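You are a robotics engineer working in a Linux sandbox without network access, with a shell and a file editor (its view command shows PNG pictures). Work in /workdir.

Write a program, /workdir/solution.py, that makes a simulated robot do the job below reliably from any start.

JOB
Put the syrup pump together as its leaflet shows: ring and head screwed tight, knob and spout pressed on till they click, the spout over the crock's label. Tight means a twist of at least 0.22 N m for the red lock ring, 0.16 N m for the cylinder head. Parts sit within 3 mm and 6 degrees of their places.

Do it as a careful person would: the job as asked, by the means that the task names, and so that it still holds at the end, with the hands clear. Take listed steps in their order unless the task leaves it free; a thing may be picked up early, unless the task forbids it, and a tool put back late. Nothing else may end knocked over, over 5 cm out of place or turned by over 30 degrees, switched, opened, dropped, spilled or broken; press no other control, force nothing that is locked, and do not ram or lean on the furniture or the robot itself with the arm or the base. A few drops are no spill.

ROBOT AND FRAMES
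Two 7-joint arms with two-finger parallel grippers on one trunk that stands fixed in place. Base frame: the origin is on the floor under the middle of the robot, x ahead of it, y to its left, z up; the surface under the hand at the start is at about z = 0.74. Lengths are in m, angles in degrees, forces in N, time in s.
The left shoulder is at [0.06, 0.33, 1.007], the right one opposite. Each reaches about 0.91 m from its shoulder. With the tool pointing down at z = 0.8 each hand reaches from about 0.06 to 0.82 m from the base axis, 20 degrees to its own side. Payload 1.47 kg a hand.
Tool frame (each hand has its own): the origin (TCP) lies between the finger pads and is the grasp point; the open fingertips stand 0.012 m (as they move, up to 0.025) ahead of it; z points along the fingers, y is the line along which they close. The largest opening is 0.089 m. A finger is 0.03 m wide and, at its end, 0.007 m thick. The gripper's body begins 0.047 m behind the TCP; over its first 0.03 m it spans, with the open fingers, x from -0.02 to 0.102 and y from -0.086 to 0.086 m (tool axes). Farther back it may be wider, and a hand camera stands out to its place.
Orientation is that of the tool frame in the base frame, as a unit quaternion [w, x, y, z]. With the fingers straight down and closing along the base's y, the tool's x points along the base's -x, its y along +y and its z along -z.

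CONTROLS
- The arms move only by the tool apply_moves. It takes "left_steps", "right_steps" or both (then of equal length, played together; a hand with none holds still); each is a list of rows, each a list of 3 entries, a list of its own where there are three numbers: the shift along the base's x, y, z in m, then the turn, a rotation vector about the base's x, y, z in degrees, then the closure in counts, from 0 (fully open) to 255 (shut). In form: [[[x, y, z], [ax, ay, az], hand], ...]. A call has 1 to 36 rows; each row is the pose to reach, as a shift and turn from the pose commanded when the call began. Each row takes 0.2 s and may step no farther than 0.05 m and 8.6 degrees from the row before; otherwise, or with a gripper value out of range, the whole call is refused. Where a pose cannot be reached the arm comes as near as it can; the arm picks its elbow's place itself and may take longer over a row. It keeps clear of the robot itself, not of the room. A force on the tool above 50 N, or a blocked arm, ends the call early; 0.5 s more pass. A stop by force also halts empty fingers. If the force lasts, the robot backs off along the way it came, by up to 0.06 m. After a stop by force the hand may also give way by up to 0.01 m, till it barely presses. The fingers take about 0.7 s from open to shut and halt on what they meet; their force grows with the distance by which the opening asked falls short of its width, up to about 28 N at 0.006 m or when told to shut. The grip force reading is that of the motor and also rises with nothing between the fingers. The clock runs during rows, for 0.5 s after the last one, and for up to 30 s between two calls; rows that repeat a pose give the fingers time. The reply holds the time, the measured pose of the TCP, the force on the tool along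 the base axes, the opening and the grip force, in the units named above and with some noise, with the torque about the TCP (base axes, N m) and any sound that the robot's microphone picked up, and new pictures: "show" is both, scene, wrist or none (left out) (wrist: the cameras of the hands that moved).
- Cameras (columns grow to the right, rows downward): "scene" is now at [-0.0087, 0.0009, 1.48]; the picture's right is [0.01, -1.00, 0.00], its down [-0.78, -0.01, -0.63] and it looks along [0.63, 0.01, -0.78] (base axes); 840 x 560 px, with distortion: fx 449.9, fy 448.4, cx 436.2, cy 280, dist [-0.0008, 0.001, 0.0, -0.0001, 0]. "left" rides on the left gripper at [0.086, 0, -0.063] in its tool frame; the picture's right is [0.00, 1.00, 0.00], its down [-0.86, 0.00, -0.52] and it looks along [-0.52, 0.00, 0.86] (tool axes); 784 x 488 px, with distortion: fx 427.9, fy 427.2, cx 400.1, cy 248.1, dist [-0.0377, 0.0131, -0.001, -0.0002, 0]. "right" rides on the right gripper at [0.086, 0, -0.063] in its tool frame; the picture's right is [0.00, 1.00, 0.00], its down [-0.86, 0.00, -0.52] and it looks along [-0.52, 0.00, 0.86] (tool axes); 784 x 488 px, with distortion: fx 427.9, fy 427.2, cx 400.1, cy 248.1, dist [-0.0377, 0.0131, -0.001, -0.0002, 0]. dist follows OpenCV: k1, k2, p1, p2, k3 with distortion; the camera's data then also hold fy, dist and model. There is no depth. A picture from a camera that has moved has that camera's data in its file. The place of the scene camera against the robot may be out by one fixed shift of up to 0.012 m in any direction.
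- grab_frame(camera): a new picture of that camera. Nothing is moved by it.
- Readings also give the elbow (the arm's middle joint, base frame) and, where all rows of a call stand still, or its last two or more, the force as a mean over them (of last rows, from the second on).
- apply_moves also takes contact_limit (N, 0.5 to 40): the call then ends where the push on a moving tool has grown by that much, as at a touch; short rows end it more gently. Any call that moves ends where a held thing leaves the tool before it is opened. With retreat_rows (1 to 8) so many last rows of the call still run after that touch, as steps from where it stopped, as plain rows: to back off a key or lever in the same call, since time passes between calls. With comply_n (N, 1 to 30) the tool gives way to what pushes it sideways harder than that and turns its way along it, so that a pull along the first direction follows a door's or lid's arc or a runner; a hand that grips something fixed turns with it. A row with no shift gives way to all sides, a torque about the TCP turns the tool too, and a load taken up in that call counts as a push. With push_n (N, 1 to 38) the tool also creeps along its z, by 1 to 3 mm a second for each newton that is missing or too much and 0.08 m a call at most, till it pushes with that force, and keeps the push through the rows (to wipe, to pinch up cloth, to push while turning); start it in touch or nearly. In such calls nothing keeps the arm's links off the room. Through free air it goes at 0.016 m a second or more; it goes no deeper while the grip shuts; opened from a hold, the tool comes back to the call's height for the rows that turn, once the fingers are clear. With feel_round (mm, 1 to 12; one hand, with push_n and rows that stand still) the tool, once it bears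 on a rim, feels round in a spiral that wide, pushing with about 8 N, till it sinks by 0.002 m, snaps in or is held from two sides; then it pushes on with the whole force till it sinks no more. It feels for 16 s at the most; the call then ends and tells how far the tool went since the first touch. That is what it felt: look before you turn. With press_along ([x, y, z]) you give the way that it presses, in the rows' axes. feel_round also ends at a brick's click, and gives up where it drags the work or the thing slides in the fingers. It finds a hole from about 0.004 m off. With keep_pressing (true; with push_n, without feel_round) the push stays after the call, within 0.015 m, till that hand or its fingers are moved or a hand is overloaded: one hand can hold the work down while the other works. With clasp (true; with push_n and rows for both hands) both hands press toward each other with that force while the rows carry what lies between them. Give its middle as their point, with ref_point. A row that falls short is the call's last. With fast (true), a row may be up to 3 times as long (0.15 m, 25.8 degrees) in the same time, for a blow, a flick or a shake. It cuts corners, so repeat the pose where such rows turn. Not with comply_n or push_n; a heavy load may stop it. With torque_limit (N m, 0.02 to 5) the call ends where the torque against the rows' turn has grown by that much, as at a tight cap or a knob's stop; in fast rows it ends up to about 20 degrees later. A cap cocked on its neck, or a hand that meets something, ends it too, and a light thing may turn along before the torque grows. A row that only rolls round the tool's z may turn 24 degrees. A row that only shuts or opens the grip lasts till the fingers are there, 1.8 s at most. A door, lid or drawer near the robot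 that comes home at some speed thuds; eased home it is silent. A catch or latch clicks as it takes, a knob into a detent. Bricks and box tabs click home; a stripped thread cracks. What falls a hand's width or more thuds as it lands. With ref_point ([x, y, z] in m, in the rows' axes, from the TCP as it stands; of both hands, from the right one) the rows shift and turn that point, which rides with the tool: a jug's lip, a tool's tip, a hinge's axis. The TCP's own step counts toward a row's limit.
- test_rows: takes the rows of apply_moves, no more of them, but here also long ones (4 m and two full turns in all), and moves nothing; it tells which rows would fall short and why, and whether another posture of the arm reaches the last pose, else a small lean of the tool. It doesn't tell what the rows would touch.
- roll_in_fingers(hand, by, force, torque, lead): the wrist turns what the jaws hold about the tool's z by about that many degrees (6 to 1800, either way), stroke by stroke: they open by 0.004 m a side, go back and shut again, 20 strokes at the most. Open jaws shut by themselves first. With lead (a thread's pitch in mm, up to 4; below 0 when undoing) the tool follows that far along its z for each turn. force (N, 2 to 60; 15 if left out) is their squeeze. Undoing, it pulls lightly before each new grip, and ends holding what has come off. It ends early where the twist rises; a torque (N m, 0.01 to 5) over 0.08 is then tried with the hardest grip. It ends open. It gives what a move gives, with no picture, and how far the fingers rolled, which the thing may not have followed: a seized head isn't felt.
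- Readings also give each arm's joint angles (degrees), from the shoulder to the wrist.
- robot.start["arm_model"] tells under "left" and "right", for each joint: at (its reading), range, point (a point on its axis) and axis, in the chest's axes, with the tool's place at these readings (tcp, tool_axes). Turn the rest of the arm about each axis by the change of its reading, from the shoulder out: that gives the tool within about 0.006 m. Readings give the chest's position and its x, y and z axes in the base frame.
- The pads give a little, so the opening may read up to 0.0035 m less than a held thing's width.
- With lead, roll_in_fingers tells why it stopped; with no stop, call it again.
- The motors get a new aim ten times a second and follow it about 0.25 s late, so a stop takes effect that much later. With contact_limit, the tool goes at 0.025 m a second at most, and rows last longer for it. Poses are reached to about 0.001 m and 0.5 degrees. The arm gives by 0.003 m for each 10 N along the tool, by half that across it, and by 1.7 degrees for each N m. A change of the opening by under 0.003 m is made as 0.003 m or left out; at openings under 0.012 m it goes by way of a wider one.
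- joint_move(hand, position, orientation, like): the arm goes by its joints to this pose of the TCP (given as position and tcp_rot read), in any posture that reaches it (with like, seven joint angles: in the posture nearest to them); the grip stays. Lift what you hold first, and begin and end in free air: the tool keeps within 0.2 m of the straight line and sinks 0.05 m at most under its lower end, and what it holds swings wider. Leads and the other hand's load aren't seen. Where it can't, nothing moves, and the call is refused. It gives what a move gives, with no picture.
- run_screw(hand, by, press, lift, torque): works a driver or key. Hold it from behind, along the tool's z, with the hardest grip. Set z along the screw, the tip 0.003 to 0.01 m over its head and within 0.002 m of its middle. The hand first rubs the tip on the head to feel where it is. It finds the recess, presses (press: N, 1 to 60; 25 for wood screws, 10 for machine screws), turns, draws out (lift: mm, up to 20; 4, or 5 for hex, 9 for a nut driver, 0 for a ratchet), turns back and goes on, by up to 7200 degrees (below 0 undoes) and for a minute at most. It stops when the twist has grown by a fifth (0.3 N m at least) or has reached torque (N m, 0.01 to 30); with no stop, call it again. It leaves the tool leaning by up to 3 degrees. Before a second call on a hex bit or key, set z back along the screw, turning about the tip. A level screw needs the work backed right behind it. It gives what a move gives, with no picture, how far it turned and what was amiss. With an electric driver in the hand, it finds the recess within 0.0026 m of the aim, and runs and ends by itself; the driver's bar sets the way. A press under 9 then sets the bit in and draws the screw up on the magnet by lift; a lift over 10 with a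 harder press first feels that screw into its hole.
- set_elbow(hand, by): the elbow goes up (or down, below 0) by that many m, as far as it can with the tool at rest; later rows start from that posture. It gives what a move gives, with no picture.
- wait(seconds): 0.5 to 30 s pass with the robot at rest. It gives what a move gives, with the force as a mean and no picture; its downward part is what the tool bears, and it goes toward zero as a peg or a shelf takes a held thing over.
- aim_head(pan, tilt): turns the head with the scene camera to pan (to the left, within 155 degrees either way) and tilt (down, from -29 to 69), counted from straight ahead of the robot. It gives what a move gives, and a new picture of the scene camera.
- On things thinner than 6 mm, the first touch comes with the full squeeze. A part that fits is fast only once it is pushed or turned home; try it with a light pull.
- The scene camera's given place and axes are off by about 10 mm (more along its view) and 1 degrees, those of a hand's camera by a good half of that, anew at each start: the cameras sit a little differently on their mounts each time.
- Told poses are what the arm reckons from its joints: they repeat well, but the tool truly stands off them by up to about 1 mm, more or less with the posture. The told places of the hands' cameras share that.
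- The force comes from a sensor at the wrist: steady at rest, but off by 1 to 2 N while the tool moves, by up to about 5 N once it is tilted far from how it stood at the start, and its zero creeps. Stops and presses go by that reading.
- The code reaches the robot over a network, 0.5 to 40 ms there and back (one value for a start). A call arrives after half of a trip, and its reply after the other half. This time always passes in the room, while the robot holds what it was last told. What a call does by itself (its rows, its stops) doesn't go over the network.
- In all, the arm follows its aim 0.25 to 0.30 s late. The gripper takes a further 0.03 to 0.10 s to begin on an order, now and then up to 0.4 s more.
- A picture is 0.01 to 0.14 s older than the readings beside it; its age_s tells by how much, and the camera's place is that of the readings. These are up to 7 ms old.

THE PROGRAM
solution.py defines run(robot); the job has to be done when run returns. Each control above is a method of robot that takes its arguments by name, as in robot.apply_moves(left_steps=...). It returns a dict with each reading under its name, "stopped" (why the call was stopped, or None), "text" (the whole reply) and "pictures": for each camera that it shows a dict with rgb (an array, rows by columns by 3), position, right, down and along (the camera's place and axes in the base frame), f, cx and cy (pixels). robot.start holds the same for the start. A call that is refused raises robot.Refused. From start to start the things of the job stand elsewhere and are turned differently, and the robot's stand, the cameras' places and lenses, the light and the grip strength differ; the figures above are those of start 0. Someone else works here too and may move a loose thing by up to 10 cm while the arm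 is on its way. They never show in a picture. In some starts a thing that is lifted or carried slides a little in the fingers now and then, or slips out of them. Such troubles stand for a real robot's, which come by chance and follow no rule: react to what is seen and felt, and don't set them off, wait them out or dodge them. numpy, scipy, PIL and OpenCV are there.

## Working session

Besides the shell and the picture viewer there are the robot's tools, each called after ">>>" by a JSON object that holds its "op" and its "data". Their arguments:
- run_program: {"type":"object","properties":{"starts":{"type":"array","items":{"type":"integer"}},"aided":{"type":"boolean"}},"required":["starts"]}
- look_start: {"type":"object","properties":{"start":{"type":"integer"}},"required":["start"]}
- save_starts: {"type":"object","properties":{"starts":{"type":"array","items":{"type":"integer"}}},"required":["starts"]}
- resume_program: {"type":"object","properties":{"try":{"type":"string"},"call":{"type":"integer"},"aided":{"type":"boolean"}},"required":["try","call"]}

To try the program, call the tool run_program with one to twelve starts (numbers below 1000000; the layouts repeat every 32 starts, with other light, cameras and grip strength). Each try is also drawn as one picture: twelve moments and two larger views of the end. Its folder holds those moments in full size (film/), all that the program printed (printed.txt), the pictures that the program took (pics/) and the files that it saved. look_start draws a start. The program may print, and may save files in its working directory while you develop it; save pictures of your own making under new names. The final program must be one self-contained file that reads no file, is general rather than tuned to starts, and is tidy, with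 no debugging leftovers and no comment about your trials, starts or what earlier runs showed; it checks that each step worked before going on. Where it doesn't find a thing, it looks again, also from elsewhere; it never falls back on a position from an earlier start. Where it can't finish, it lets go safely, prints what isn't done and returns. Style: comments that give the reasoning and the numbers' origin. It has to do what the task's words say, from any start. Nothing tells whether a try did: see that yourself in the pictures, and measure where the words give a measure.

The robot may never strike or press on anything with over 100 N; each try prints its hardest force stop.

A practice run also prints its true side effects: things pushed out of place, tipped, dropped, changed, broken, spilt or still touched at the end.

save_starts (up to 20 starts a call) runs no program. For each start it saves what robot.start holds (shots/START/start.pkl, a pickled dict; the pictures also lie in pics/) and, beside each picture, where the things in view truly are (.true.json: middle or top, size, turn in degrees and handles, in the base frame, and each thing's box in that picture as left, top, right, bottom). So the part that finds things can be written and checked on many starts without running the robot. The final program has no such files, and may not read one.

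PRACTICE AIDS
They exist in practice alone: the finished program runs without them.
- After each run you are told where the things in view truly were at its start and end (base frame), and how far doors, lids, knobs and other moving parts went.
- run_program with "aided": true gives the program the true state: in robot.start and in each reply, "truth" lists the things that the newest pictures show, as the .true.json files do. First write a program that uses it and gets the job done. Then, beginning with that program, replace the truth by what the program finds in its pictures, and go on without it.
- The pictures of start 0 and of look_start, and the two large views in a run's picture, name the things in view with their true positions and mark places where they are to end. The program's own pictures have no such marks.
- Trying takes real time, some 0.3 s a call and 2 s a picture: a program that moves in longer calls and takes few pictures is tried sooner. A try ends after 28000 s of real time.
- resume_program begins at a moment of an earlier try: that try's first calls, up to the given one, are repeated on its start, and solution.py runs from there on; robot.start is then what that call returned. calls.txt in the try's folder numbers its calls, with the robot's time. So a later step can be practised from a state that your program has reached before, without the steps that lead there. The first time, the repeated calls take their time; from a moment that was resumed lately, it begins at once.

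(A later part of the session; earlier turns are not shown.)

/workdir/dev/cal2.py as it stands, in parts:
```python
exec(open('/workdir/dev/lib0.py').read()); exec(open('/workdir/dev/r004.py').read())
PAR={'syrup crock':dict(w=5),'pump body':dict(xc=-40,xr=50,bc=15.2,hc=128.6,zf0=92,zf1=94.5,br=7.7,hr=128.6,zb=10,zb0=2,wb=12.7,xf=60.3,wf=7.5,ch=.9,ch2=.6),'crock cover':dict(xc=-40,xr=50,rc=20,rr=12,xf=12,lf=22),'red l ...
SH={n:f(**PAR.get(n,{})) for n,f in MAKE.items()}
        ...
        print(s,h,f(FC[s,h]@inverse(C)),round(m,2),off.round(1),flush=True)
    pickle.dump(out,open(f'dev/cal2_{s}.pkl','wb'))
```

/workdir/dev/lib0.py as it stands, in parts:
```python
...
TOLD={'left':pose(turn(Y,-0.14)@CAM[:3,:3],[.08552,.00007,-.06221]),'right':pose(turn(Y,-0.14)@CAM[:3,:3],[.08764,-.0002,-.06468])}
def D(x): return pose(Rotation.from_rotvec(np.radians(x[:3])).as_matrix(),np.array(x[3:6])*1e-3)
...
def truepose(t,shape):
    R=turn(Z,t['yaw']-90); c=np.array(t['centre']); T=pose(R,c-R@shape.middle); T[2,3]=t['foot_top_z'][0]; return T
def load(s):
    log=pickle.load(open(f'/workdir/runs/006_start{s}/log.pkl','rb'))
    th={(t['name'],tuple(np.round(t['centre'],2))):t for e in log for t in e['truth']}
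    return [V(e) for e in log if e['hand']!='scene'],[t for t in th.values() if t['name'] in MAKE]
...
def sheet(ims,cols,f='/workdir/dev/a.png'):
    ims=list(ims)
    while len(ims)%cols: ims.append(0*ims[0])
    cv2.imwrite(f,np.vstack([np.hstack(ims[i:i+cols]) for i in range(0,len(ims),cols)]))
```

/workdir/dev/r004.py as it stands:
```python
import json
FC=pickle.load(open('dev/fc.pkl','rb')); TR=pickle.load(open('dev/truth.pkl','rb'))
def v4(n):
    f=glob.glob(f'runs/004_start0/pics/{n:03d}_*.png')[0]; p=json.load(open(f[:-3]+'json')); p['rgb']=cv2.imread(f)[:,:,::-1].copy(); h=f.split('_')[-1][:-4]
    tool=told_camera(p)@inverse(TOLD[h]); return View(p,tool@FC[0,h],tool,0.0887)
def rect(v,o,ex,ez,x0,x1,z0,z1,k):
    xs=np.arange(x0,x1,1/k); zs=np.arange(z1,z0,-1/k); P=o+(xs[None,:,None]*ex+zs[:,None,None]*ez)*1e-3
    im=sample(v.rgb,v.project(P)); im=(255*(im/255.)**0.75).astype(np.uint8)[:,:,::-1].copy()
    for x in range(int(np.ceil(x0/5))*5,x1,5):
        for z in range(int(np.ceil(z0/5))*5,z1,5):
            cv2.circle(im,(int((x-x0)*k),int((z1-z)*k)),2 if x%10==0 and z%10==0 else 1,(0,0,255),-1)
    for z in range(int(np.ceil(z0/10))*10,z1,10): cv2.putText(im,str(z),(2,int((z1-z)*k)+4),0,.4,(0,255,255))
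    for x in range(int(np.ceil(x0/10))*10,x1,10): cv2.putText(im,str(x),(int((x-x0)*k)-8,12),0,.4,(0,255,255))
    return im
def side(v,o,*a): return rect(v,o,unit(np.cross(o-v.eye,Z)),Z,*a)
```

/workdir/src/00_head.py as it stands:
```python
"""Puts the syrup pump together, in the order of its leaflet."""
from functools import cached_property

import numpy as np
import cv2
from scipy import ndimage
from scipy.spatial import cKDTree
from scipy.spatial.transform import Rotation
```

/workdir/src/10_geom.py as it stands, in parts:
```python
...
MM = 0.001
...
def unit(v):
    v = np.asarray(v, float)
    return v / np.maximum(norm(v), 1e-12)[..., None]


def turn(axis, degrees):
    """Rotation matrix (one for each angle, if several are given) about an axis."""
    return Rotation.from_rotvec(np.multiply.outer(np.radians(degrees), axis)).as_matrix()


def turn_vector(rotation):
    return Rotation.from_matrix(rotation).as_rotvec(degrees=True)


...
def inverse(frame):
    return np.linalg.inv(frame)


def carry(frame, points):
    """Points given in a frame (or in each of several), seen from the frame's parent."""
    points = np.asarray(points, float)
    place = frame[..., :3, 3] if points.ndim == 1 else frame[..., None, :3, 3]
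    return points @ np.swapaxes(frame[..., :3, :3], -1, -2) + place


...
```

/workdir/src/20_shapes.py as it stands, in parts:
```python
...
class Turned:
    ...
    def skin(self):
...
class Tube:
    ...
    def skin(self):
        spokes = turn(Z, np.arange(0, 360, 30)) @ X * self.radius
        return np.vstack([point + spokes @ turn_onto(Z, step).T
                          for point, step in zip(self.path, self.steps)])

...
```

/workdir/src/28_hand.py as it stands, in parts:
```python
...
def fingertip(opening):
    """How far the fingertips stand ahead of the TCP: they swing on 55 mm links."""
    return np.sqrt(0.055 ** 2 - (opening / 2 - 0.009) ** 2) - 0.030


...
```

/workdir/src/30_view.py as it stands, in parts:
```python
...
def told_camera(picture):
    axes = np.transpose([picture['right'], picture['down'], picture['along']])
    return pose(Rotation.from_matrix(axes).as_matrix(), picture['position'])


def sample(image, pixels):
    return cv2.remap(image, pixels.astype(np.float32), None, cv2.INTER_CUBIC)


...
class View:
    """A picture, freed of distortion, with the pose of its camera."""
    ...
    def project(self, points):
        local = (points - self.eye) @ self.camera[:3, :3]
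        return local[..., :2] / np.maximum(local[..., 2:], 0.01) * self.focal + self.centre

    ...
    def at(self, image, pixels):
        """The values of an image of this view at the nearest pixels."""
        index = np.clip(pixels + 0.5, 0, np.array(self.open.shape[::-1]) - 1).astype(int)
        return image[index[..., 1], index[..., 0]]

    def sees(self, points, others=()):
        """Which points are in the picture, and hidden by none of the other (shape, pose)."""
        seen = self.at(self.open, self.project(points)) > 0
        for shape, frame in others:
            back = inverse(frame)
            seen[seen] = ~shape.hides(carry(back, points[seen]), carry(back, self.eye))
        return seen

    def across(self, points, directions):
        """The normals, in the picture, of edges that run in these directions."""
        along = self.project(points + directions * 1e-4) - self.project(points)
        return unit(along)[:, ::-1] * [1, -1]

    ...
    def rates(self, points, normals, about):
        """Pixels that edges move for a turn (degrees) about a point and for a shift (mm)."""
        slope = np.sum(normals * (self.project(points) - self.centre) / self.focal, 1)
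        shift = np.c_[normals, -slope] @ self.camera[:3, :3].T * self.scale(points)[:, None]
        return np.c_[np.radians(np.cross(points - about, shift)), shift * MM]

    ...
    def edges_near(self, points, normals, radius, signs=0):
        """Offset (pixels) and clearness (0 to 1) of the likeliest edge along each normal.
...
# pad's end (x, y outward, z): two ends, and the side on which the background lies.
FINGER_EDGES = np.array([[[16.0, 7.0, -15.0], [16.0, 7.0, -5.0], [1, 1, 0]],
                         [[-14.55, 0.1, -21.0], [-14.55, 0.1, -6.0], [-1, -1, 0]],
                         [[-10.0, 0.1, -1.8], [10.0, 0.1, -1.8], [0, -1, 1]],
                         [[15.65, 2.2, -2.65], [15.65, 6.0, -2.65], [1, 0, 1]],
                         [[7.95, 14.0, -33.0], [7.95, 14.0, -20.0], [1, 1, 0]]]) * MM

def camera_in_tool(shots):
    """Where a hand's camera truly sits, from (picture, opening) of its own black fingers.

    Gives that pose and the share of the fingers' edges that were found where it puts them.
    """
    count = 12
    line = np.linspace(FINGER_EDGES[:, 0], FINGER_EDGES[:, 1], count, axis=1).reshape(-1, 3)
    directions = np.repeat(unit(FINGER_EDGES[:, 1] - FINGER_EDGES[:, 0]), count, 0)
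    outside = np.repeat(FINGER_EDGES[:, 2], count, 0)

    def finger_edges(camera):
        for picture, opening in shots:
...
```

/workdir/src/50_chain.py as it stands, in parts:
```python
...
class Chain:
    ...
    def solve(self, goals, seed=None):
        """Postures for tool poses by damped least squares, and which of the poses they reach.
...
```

```bash
cd /workdir; export OMP_NUM_THREADS=1 OPENBLAS_NUM_THREADS=1
cat > dev/fing2.py <<'E'
exec(open('/workdir/dev/lib0.py').read())
f=lambda E:np.r_[turn_vector(E[:3,:3]),E[:3,3]*1e3]
G=[]
for s in (12,14,18,29,30,13,20,27):
    log=pickle.load(open(f'/workdir/runs/006_start{s}/log.pkl','rb')); cal=pickle.load(open(f'dev/cal2_{s}.pkl','rb'))
    for h in('left','right'): G.append([[(View(e['pic'],cal[h]),e['read'][h+'_width']) for e in log if e['hand']==h and e['tag']=='finger'][1:],cal[h].copy(),cal[h],0,(s,h)])
def pts(l,w,sg): return (np.linspace(l[0],l[1],12)+[0,w/2,fingertip(w)])*[1,sg,1]
def step(R,pr,lines=True,bias=True):
    N=15+7*len(G); H=np.eye(N)*1e-3; g=np.zeros(N); H[:15,:15]+=np.eye(15)*(1 if lines else 1e12); res={}
    for k,(vs,C,C0,b,_) in enumerate(G):
        for iv,(v,wd) in enumerate(vs):
            v.camera=C; v.eye=C[:3,3]
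            for i,l in enumerate(L):
                for sg in(1,-1):
                    P=pts(l,wd,sg); n=v.across(P,unit(P[1]-P[0])); n*=np.sign(((v.project(P+l[2]*[1,sg,1])-v.project(P))*n).sum(1))[:,None]
                    d,q=v.edges_near(P,n,R,1); d=d-b; w=q**4/(1+(d/(.25*R))**2)*v.sees(P)/6; res.setdefault((i,iv,sg),[]).append(np.median(d))
                    r=v.rates(P,n,np.zeros(3)); J=np.c_[r[:,3:]*[1,sg,1],-r,np.ones(12)*bias]
                    ix=np.r_[3*i:3*i+3,15+7*k:22+7*k]; H[np.ix_(ix,ix)]+=J.T@(J*w[:,None])*25; g[ix]+=J.T@(w*d)*25
        x=f(C0@inverse(C)); kk=pr/np.array([.05,.05,.05,.2,.2,.2])**2; ix=np.arange(15+7*k,21+7*k); H[ix,ix]+=kk; g[ix]+=kk*x
    x=np.linalg.solve(H,g)
    for i,l in enumerate(L): dx=x[3*i:3*i+3]*(l[0]==l[1]); l[:2]+=dx*1e-3
    for k,a in enumerate(G): a[1]=D(x[15+7*k:21+7*k])@a[1]; a[3]+=x[21+7*k]
    return res
for bias in(False,True):
    L=FINGER_EDGES.copy()
    for a in G: a[1]=a[2].copy()
    for R in(4,4,3,3,2,2): res=step(R,1,True,bias)
    print((L[:,:2]*1e3).round(2).tolist())
    for R in(2,2,2): res=step(R,0,False,bias)
    for i in range(5): print(i,[(round(float(np.median(res[i,iv,sg])),2),round(float(np.std(res[i,iv,sg])),2)) for iv in range(3) for sg in(1,-1)])
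    E=np.array([f(a[1]@inverse(a[2])) for a in G]); print(E.mean(0).round(2),E.std(0).round(2),np.round([a[3] for a in G],2))
E
python3 dev/fing2.py
```

```text
[[[15.86, 6.98, -15.0], [15.86, 6.98, -5.0]], [[-14.76, 0.16, -21.0], [-14.76, 0.16, -6.0]], [[-10.0, 0.18, -1.04], [10.0, 0.18, -1.04]], [[15.32, 2.2, -1.72], [15.32, 6.0, -1.72]], [[7.76, 14.01, -33.0], [7.76, 14.01, -20.0]]]
0 [(-0.13, 0.17), (0.1, 0.32), (0.02, 0.14), (0.12, 0.3), (0.09, 0.23), (0.04, 0.17)]
1 [(0.07, 0.19), (0.03, 0.2), (-0.04, 0.17), (0.0, 0.21), (0.0, 0.19), (0.0, 0.28)]
2 [(0.13, 0.21), (0.15, 0.24), (-0.04, 0.17), (0.0, 0.19), (-0.03, 0.2), (-0.0, 0.21)]
3 [(-0.06, 0.14), (-0.0, 0.22), (0.03, 0.1), (0.09, 0.19), (-0.1, 0.17), (0.01, 0.11)]
4 [(-0.13, 0.16), (-0.15, 0.29), (0.09, 0.15), (0.08, 0.32), (0.03, 0.2), (0.0, 0.11)]
[ 0.02  0.1   0.06 -0.   -0.1  -0.  ] [0.08 0.14 0.08 0.09 0.15 0.35] [0. 0. 0. 0. 0. 0. 0. 0. 0. 0. 0. 0. 0. 0. 0. 0.]
[[[15.88, 7.24, -15.0], [15.88, 7.24, -5.0]], [[-14.74, -0.14, -21.0], [-14.74, -0.14, -6.0]], [[-10.0, -0.13, -1.08], [10.0, -0.13, -1.08]], [[15.72, 2.2, -1.77], [15.72, 6.0, -1.77]], [[7.79, 14.25, -33.0], [7.79, 14.25, -20.0]]]
0 [(-0.16, 0.13), (0.09, 0.23), (0.01, 0.15), (0.16, 0.36), (0.1, 0.23), (0.03, 0.17)]
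1 [(0.08, 0.13), (0.24, 0.46), (-0.04, 0.15), (0.06, 0.48), (0.18, 0.46), (0.07, 0.48)]
2 [(0.06, 0.23), (0.25, 0.29), (-0.05, 0.15), (0.01, 0.55), (-0.06, 0.18), (0.01, 0.41)]
3 [(-0.04, 0.14), (0.02, 0.22), (0.01, 0.09), (0.15, 0.29), (-0.06, 0.18), (0.01, 0.11)]
4 [(-0.13, 0.15), (-0.11, 0.57), (0.07, 0.12), (0.12, 0.38), (0.25, 0.46), (0.22, 0.41)]
[ 0.02  0.05  0.05  0.   -0.1  -0.  ] [0.08 0.13 0.07 0.09 0.15 0.36] [-1.28 -1.   -1.32 -1.28 -1.03 -0.89 -1.18 -1.4  -0.99 -1.11 -1.12 -1.   -0.95 -1.06 -1.24 -0.95]
```

```bash
cd /workdir; export OMP_NUM_THREADS=1 OPENBLAS_NUM_THREADS=1
python3 - <<'E'
import re
s=open('/workdir/src/30_view.py').read()
a=s.index('FINGER_EDGES = '); b=s.index('\n\n\ndef camera_in_tool')
s=s[:a]+'''FINGER_EDGES = np.array([[[15.85, 7.0, -15.0], [15.85, 7.0, -5.0], [1, 1, 0]],
                         [[-14.75, 0.15, -21.0], [-14.75, 0.15, -6.0], [-1, -1, 0]],
                         [[-10.0, 0.2, -1.05], [10.0, 0.2, -1.05], [0, -1, 1]],
                         [[15.3, 2.2, -1.7], [15.3, 6.0, -1.7], [1, 0, 1]],
                         [[7.75, 14.0, -33.0], [7.75, 14.0, -20.0], [1, 1, 0]]]) * MM'''+s[b:]
open('/workdir/src/30_view.py','w').write(s)
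E
python3 - <<'E'
exec(open('/workdir/dev/lib0.py').read())
FC={}
for run in sorted(glob.glob('runs/00[56]*')):
    s=int(run.split('start')[1]); log=pickle.load(open(run+'/log.pkl','rb'))
    for h in('left','right'):
        sh=[(e['pic'],e['read'][h+'_width']) for e in log if e['hand']==h and e['tag']=='finger' and e['read'][h+'_width']>0.015]
        FC[s,h]=camera_in_tool(sh[:-1])[0]
pickle.dump(FC,open('dev/fc.pkl','wb'))
E
cat > dev/t.py <<'E'
exec(open('/workdir/dev/cal2.py').read().split('if __name__')[0])
import collections
St=collections.defaultdict(list)
for s in (12,14,18,29,30,13,20,27):
    log=pickle.load(open(f'/workdir/runs/006_start{s}/log.pkl','rb')); cast=collections.defaultdict(list)
    for e in log:
        if e['tag'] in('finger','scene','ring'): continue
        h=e['hand']; tool=told_camera(e['pic'])@inverse(TOLD[h]); v=View(e['pic'],tool@FC[s,h],tool,0.0887)
        im=cv2.GaussianBlur(v.rgb,(0,0),1).astype(np.float32); sm=im[::4,::4].reshape(-1,3); sm=sm[(sm.min(1)>0.78*sm.max(1))&(sm.max(1)>50)&(sm.max(1)<235)]
        c=np.median(sm/sm.mean(1,keepdims=True),0); cast[h].append(np.r_[c,np.median(sm),np.quantile(sm,.1)]); hsv=cv2.cvtColor(im/c,cv2.COLOR_RGB2HSV)
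        oth=[(SH[o['name']],truepose(o,SH[o['name']])) for o in TR[s] if o['name'] in('syrup crock','pump body')]
        for t in TR[s]:
            if t['name'] not in SH or t['tilt']>3: continue
            sh=SH[t['name']]; T=truepose(t,sh); P=carry(T,sh.skin[::max(1,len(sh.skin)//150)]); P=P[v.sees(P,oth+[(sh,T)])]
            if len(P)>15: x=v.at(hsv,v.project(P)); x[:,0]=(x[:,0]+40)%360-40; St[t['name']].append(np.median(x,0))
    print(s,{h:np.median(c,0).round(2).tolist() for h,c in cast.items() for c in [np.array(c,float)]})
for n,x in St.items(): print(n,len(x),np.percentile(x,[3,50,97],axis=0).T.round(2).tolist())
th={t['name']:t for t in TR[0]}; o=np.array([.693,.202,.74])
log=pickle.load(open(f'/workdir/runs/006_start18/log.pkl','rb')); ims=[side(v4(15),o,-25,25,-15,85,7),side(v4(13),o,-25,25,-15,85,7)]
for e in [e for e in log if e['tag']=='pump spring']:
    h=e['hand']; tool=told_camera(e['pic'])@inverse(TOLD[h]); v=View(e['pic'],tool@FC[18,h],tool,0.0887); ax=turn(Z,97)@X; c=np.array([0.723,-0.266,0.754])
    ims.append(rect(v,c-0.035*ax,unit(np.cross(c-v.eye,ax)),ax,-25,25,-15,85,7))
sheet(ims,4)
E
python3 dev/t.py
```

```text
12 {'left': [1.05, 1.01, 0.95, 139.0, 83.0], 'right': [1.05, 0.99, 0.96, 121.5, 73.5]}
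14 {'left': [1.0, 0.99, 1.01, 142.5, 87.0], 'right': [1.0, 1.0, 1.0, 141.0, 79.0]}
18 {'left': [0.98, 1.0, 1.02, 152.0, 90.5], 'right': [1.0, 1.0, 1.0, 132.0, 81.0]}
29 {'left': [1.03, 1.01, 0.97, 147.0, 93.0], 'right': [1.04, 1.01, 0.96, 133.0, 79.0]}
30 {'left': [1.04, 1.01, 0.95, 163.0, 86.0], 'right': [1.04, 1.01, 0.94, 131.0, 78.0]}
13 {'left': [1.02, 0.98, 1.0, 156.0, 94.0], 'right': [1.0, 0.99, 1.01, 137.0, 82.5]}
20 {'left': [0.97, 0.99, 1.04, 153.0, 93.0], 'right': [1.0, 0.99, 1.01, 139.0, 82.0]}
27 {'left': [1.01, 1.0, 0.98, 162.0, 96.0], 'right': [1.01, 1.01, 0.98, 126.0, 81.0]}
syrup crock 165 [[21.82, 24.28, 26.25], [0.24, 0.6, 0.77], [68.44, 92.44, 122.64]]
pump body 125 [[30.77, 38.29, 44.62], [0.05, 0.07, 0.11], [119.37, 159.1, 205.61]]
crock cover 125 [[221.75, 247.77, 265.29], [0.02, 0.04, 0.06], [58.46, 85.32, 177.44]]
pump spring 79 [[36.43, 73.4, 97.93], [0.03, 0.07, 0.16], [84.62, 113.96, 174.33]]
red lock ring 121 [[0.03, 1.5, 2.6], [0.33, 0.56, 0.69], [92.38, 141.59, 199.07]]
cylinder head 93 [[32.33, 46.48, 218.27], [0.01, 0.03, 0.07], [103.25, 188.89, 255.85]]
pump knob 74 [[21.86, 99.89, 249.43], [0.02, 0.04, 0.25], [40.78, 58.21, 89.6]]
small valve ball 124 [[43.75, 49.44, 56.22], [0.4, 0.61, 0.73], [129.54, 175.31, 210.29]]
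large valve ball 134 [[214.51, 221.78, 223.55], [0.27, 0.46, 0.58], [100.24, 141.16, 198.47]]
portion collar 181 [[20.87, 24.37, 32.44], [0.26, 0.66, 0.77], [112.14, 153.7, 187.89]]
drying board 34 [[93.8, 98.28, 102.23], [0.12, 0.19, 0.24], [100.37, 128.43, 161.83]]
pump spout 45 [[82.88, 94.13, 100.43], [0.1, 0.19, 0.26], [90.56, 119.61, 145.14]]
plunger 50 [[53.82, 95.23, 134.2], [0.04, 0.09, 0.2], [103.13, 131.76, 163.38]]
```

View /workdir/dev/a.png

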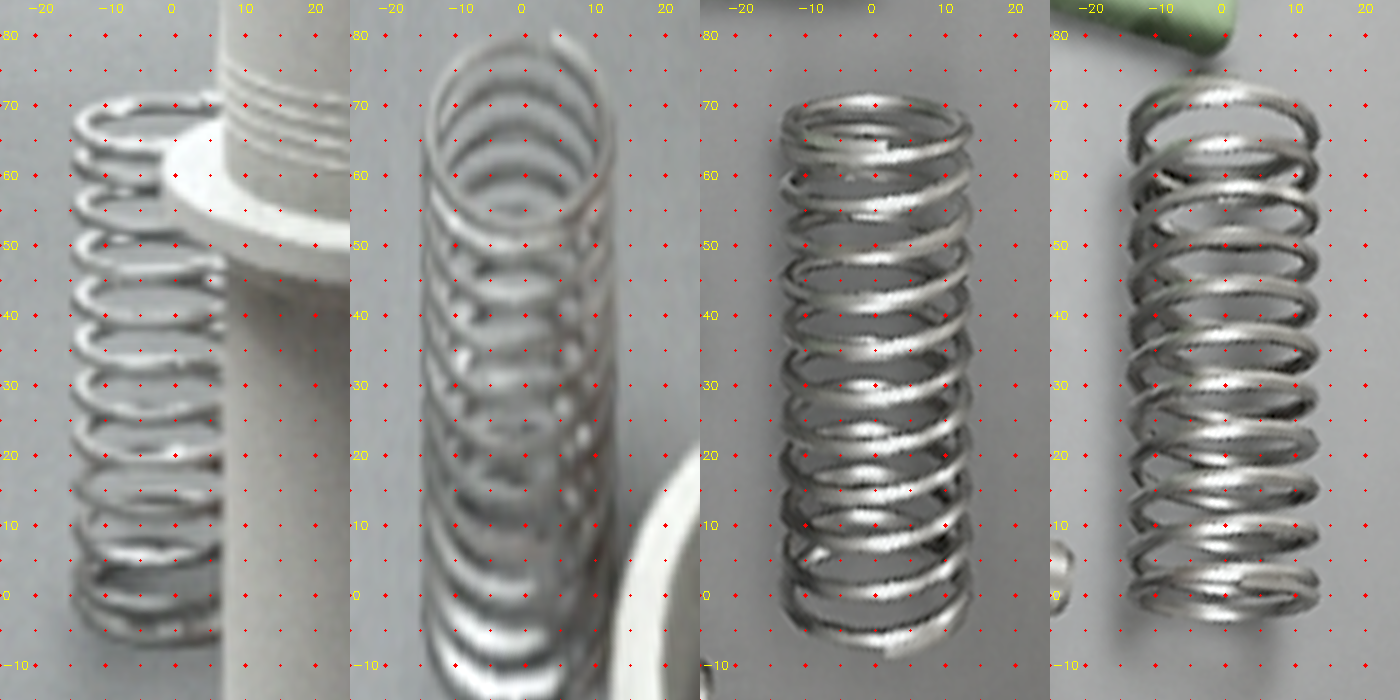

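```bash
cd /workdir; export OMP_NUM_THREADS=1 OPENBLAS_NUM_THREADS=1
cat > dev/t.py <<'E'
exec(open('/workdir/dev/cal2.py').read().split('if __name__')[0])
s=14
log=pickle.load(open(f'/workdir/runs/006_start{s}/log.pkl','rb')); vs=[]
for e in log:
    if e['tag'] in('finger','scene'): continue
    h=e['hand']; tool=told_camera(e['pic'])@inverse(TOLD[h]); vs.append(View(e['pic'],tool@FC[s,h],tool,0.0887))
def top(o,a,b,k,ex=X,ey=Y,H=520):
    o=np.array(o); P=o+np.array([[i*a,j*b] for i in(-.8,0,.8) for j in(-.8,0,.8)])@np.array([ex,ey])*1e-3
    v=max(vs,key=lambda v:v.sees(P).mean()*3+abs(unit(v.eye-o)@np.cross(ex,ey))); print((v.eye-o).round(3))
    xs=np.arange(-a,a,1/k); zs=np.arange(b,-b,-1/k); im=sample(v.rgb,v.project(o+(xs[None,:,None]*ex+zs[:,None,None]*ey)*1e-3)); im=(255*(im/255.)**0.75).astype(np.uint8)[:,:,::-1].copy()
    for x in range(-a//20*20,a,20):
        for z in range(-b//20*20,b,20): cv2.circle(im,(int((x+a)*k),int((b-z)*k)),2 if x==0 or z==0 else 1,(0,0,255),-1)
    return np.pad(im,((0,H-len(im)),(0,4),(0,0)))
r1=np.hstack([top([.515,-.13,.748],150,110,2.2),top([.575,-.398,.765],100,150,1.7),top([.4,-.4,.758],80,110,1.7)])
r2=np.hstack([top([.65,.5,.755],100,100,2,H=400),top([.85,0,.74],240,100,2,-Y,X,H=400)]); w=max(r1.shape[1],r2.shape[1])
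cv2.imwrite('dev/a.png',np.vstack([np.pad(r,((0,0),(0,w-r.shape[1]),(0,0))) for r in(r1,r2)]))
# leaflet corners from two views of start 0
import json
v=v4(7); p=json.load(open('runs/004_start0/pics/000_scene.json')); p['rgb']=np.zeros((560,840,3),np.uint8); sc=View(p,told_camera(p))
def ray(v,u): return unit(v.camera[:3,:3]@np.r_[(np.array(u)-v.centre)/v.focal,1])
for a,b in [((1243,27),(532,69)),((1288,878),(528,202)),((58,838),(357,201))]:
    r1,r2=ray(v,(783-a[0]/1.8,487-a[1]/1.8)),ray(sc,b); t=np.linalg.lstsq(np.c_[r1,-r2],sc.eye-v.eye,rcond=None)[0]; print((v.eye+t[0]*r1).round(3),(v.eye+r1*(.74-v.eye[2])/r1[2]).round(3))
E
python3 dev/t.py
```

```text
[-0.104 -0.101  0.308]
[-0.069  0.196  0.212]
[0.085 0.378 0.299]
[-0.132 -0.073  0.205]
[-0.399 -0.037  0.3  ]
[ 0.998 -0.202  1.001] [-3.839  2.802  0.74 ]
[ 0.876 -0.226  0.714] [ 0.858 -0.205  0.74 ]
[0.864 0.213 0.745] [0.868 0.217 0.74 ]
```

View /workdir/dev/a.png

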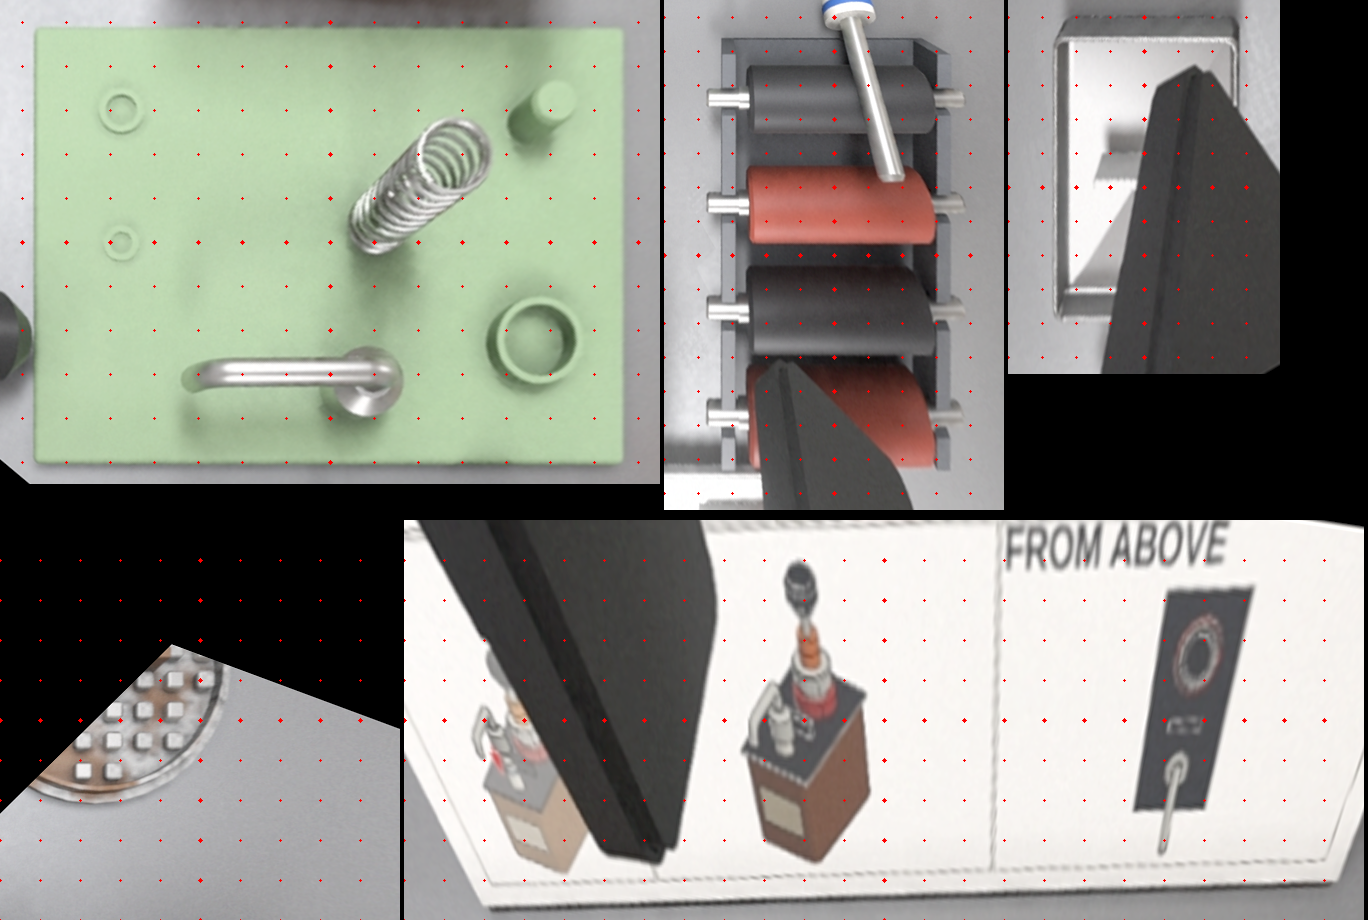

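```bash
cd /workdir; ls; ls src dev; wc -l src/*.py
```

```text
dev
pics
runs
shots
solution.py
src
start0
dev:
a.png
b.png
ba.pkl
ba.py
cal1.py
cal2.py
cal2_12.pkl
cal2_13.pkl
cal2_14.pkl
cal2_18.pkl
cal2_20.pkl
cal2_27.pkl
cal2_29.pkl
cal2_30.pkl
cal_12.pkl
cal_13.pkl
cal_14.pkl
cal_18.pkl
cal_20.pkl
cal_27.pkl
cal_29.pkl
cal_30.pkl
explore2.py
explore3.py
fc.pkl
fing.py
fing2.py
lib0.py
models0.py
mont.py
o1.txt
o2.txt
par.pkl
r004.py
ring.pkl
ring.py
shape1.py
shape2.py
sheet0.jpg
sheet1.jpg
t.py
tab.py
tab.txt
truth.pkl

src:
00_head.py
10_geom.py
20_shapes.py
28_hand.py
30_view.py
50_chain.py
    9 src/00_head.py
   76 src/10_geom.py
  187 src/20_shapes.py
   38 src/28_hand.py
  191 src/30_view.py
   70 src/50_chain.py
  571 total
```

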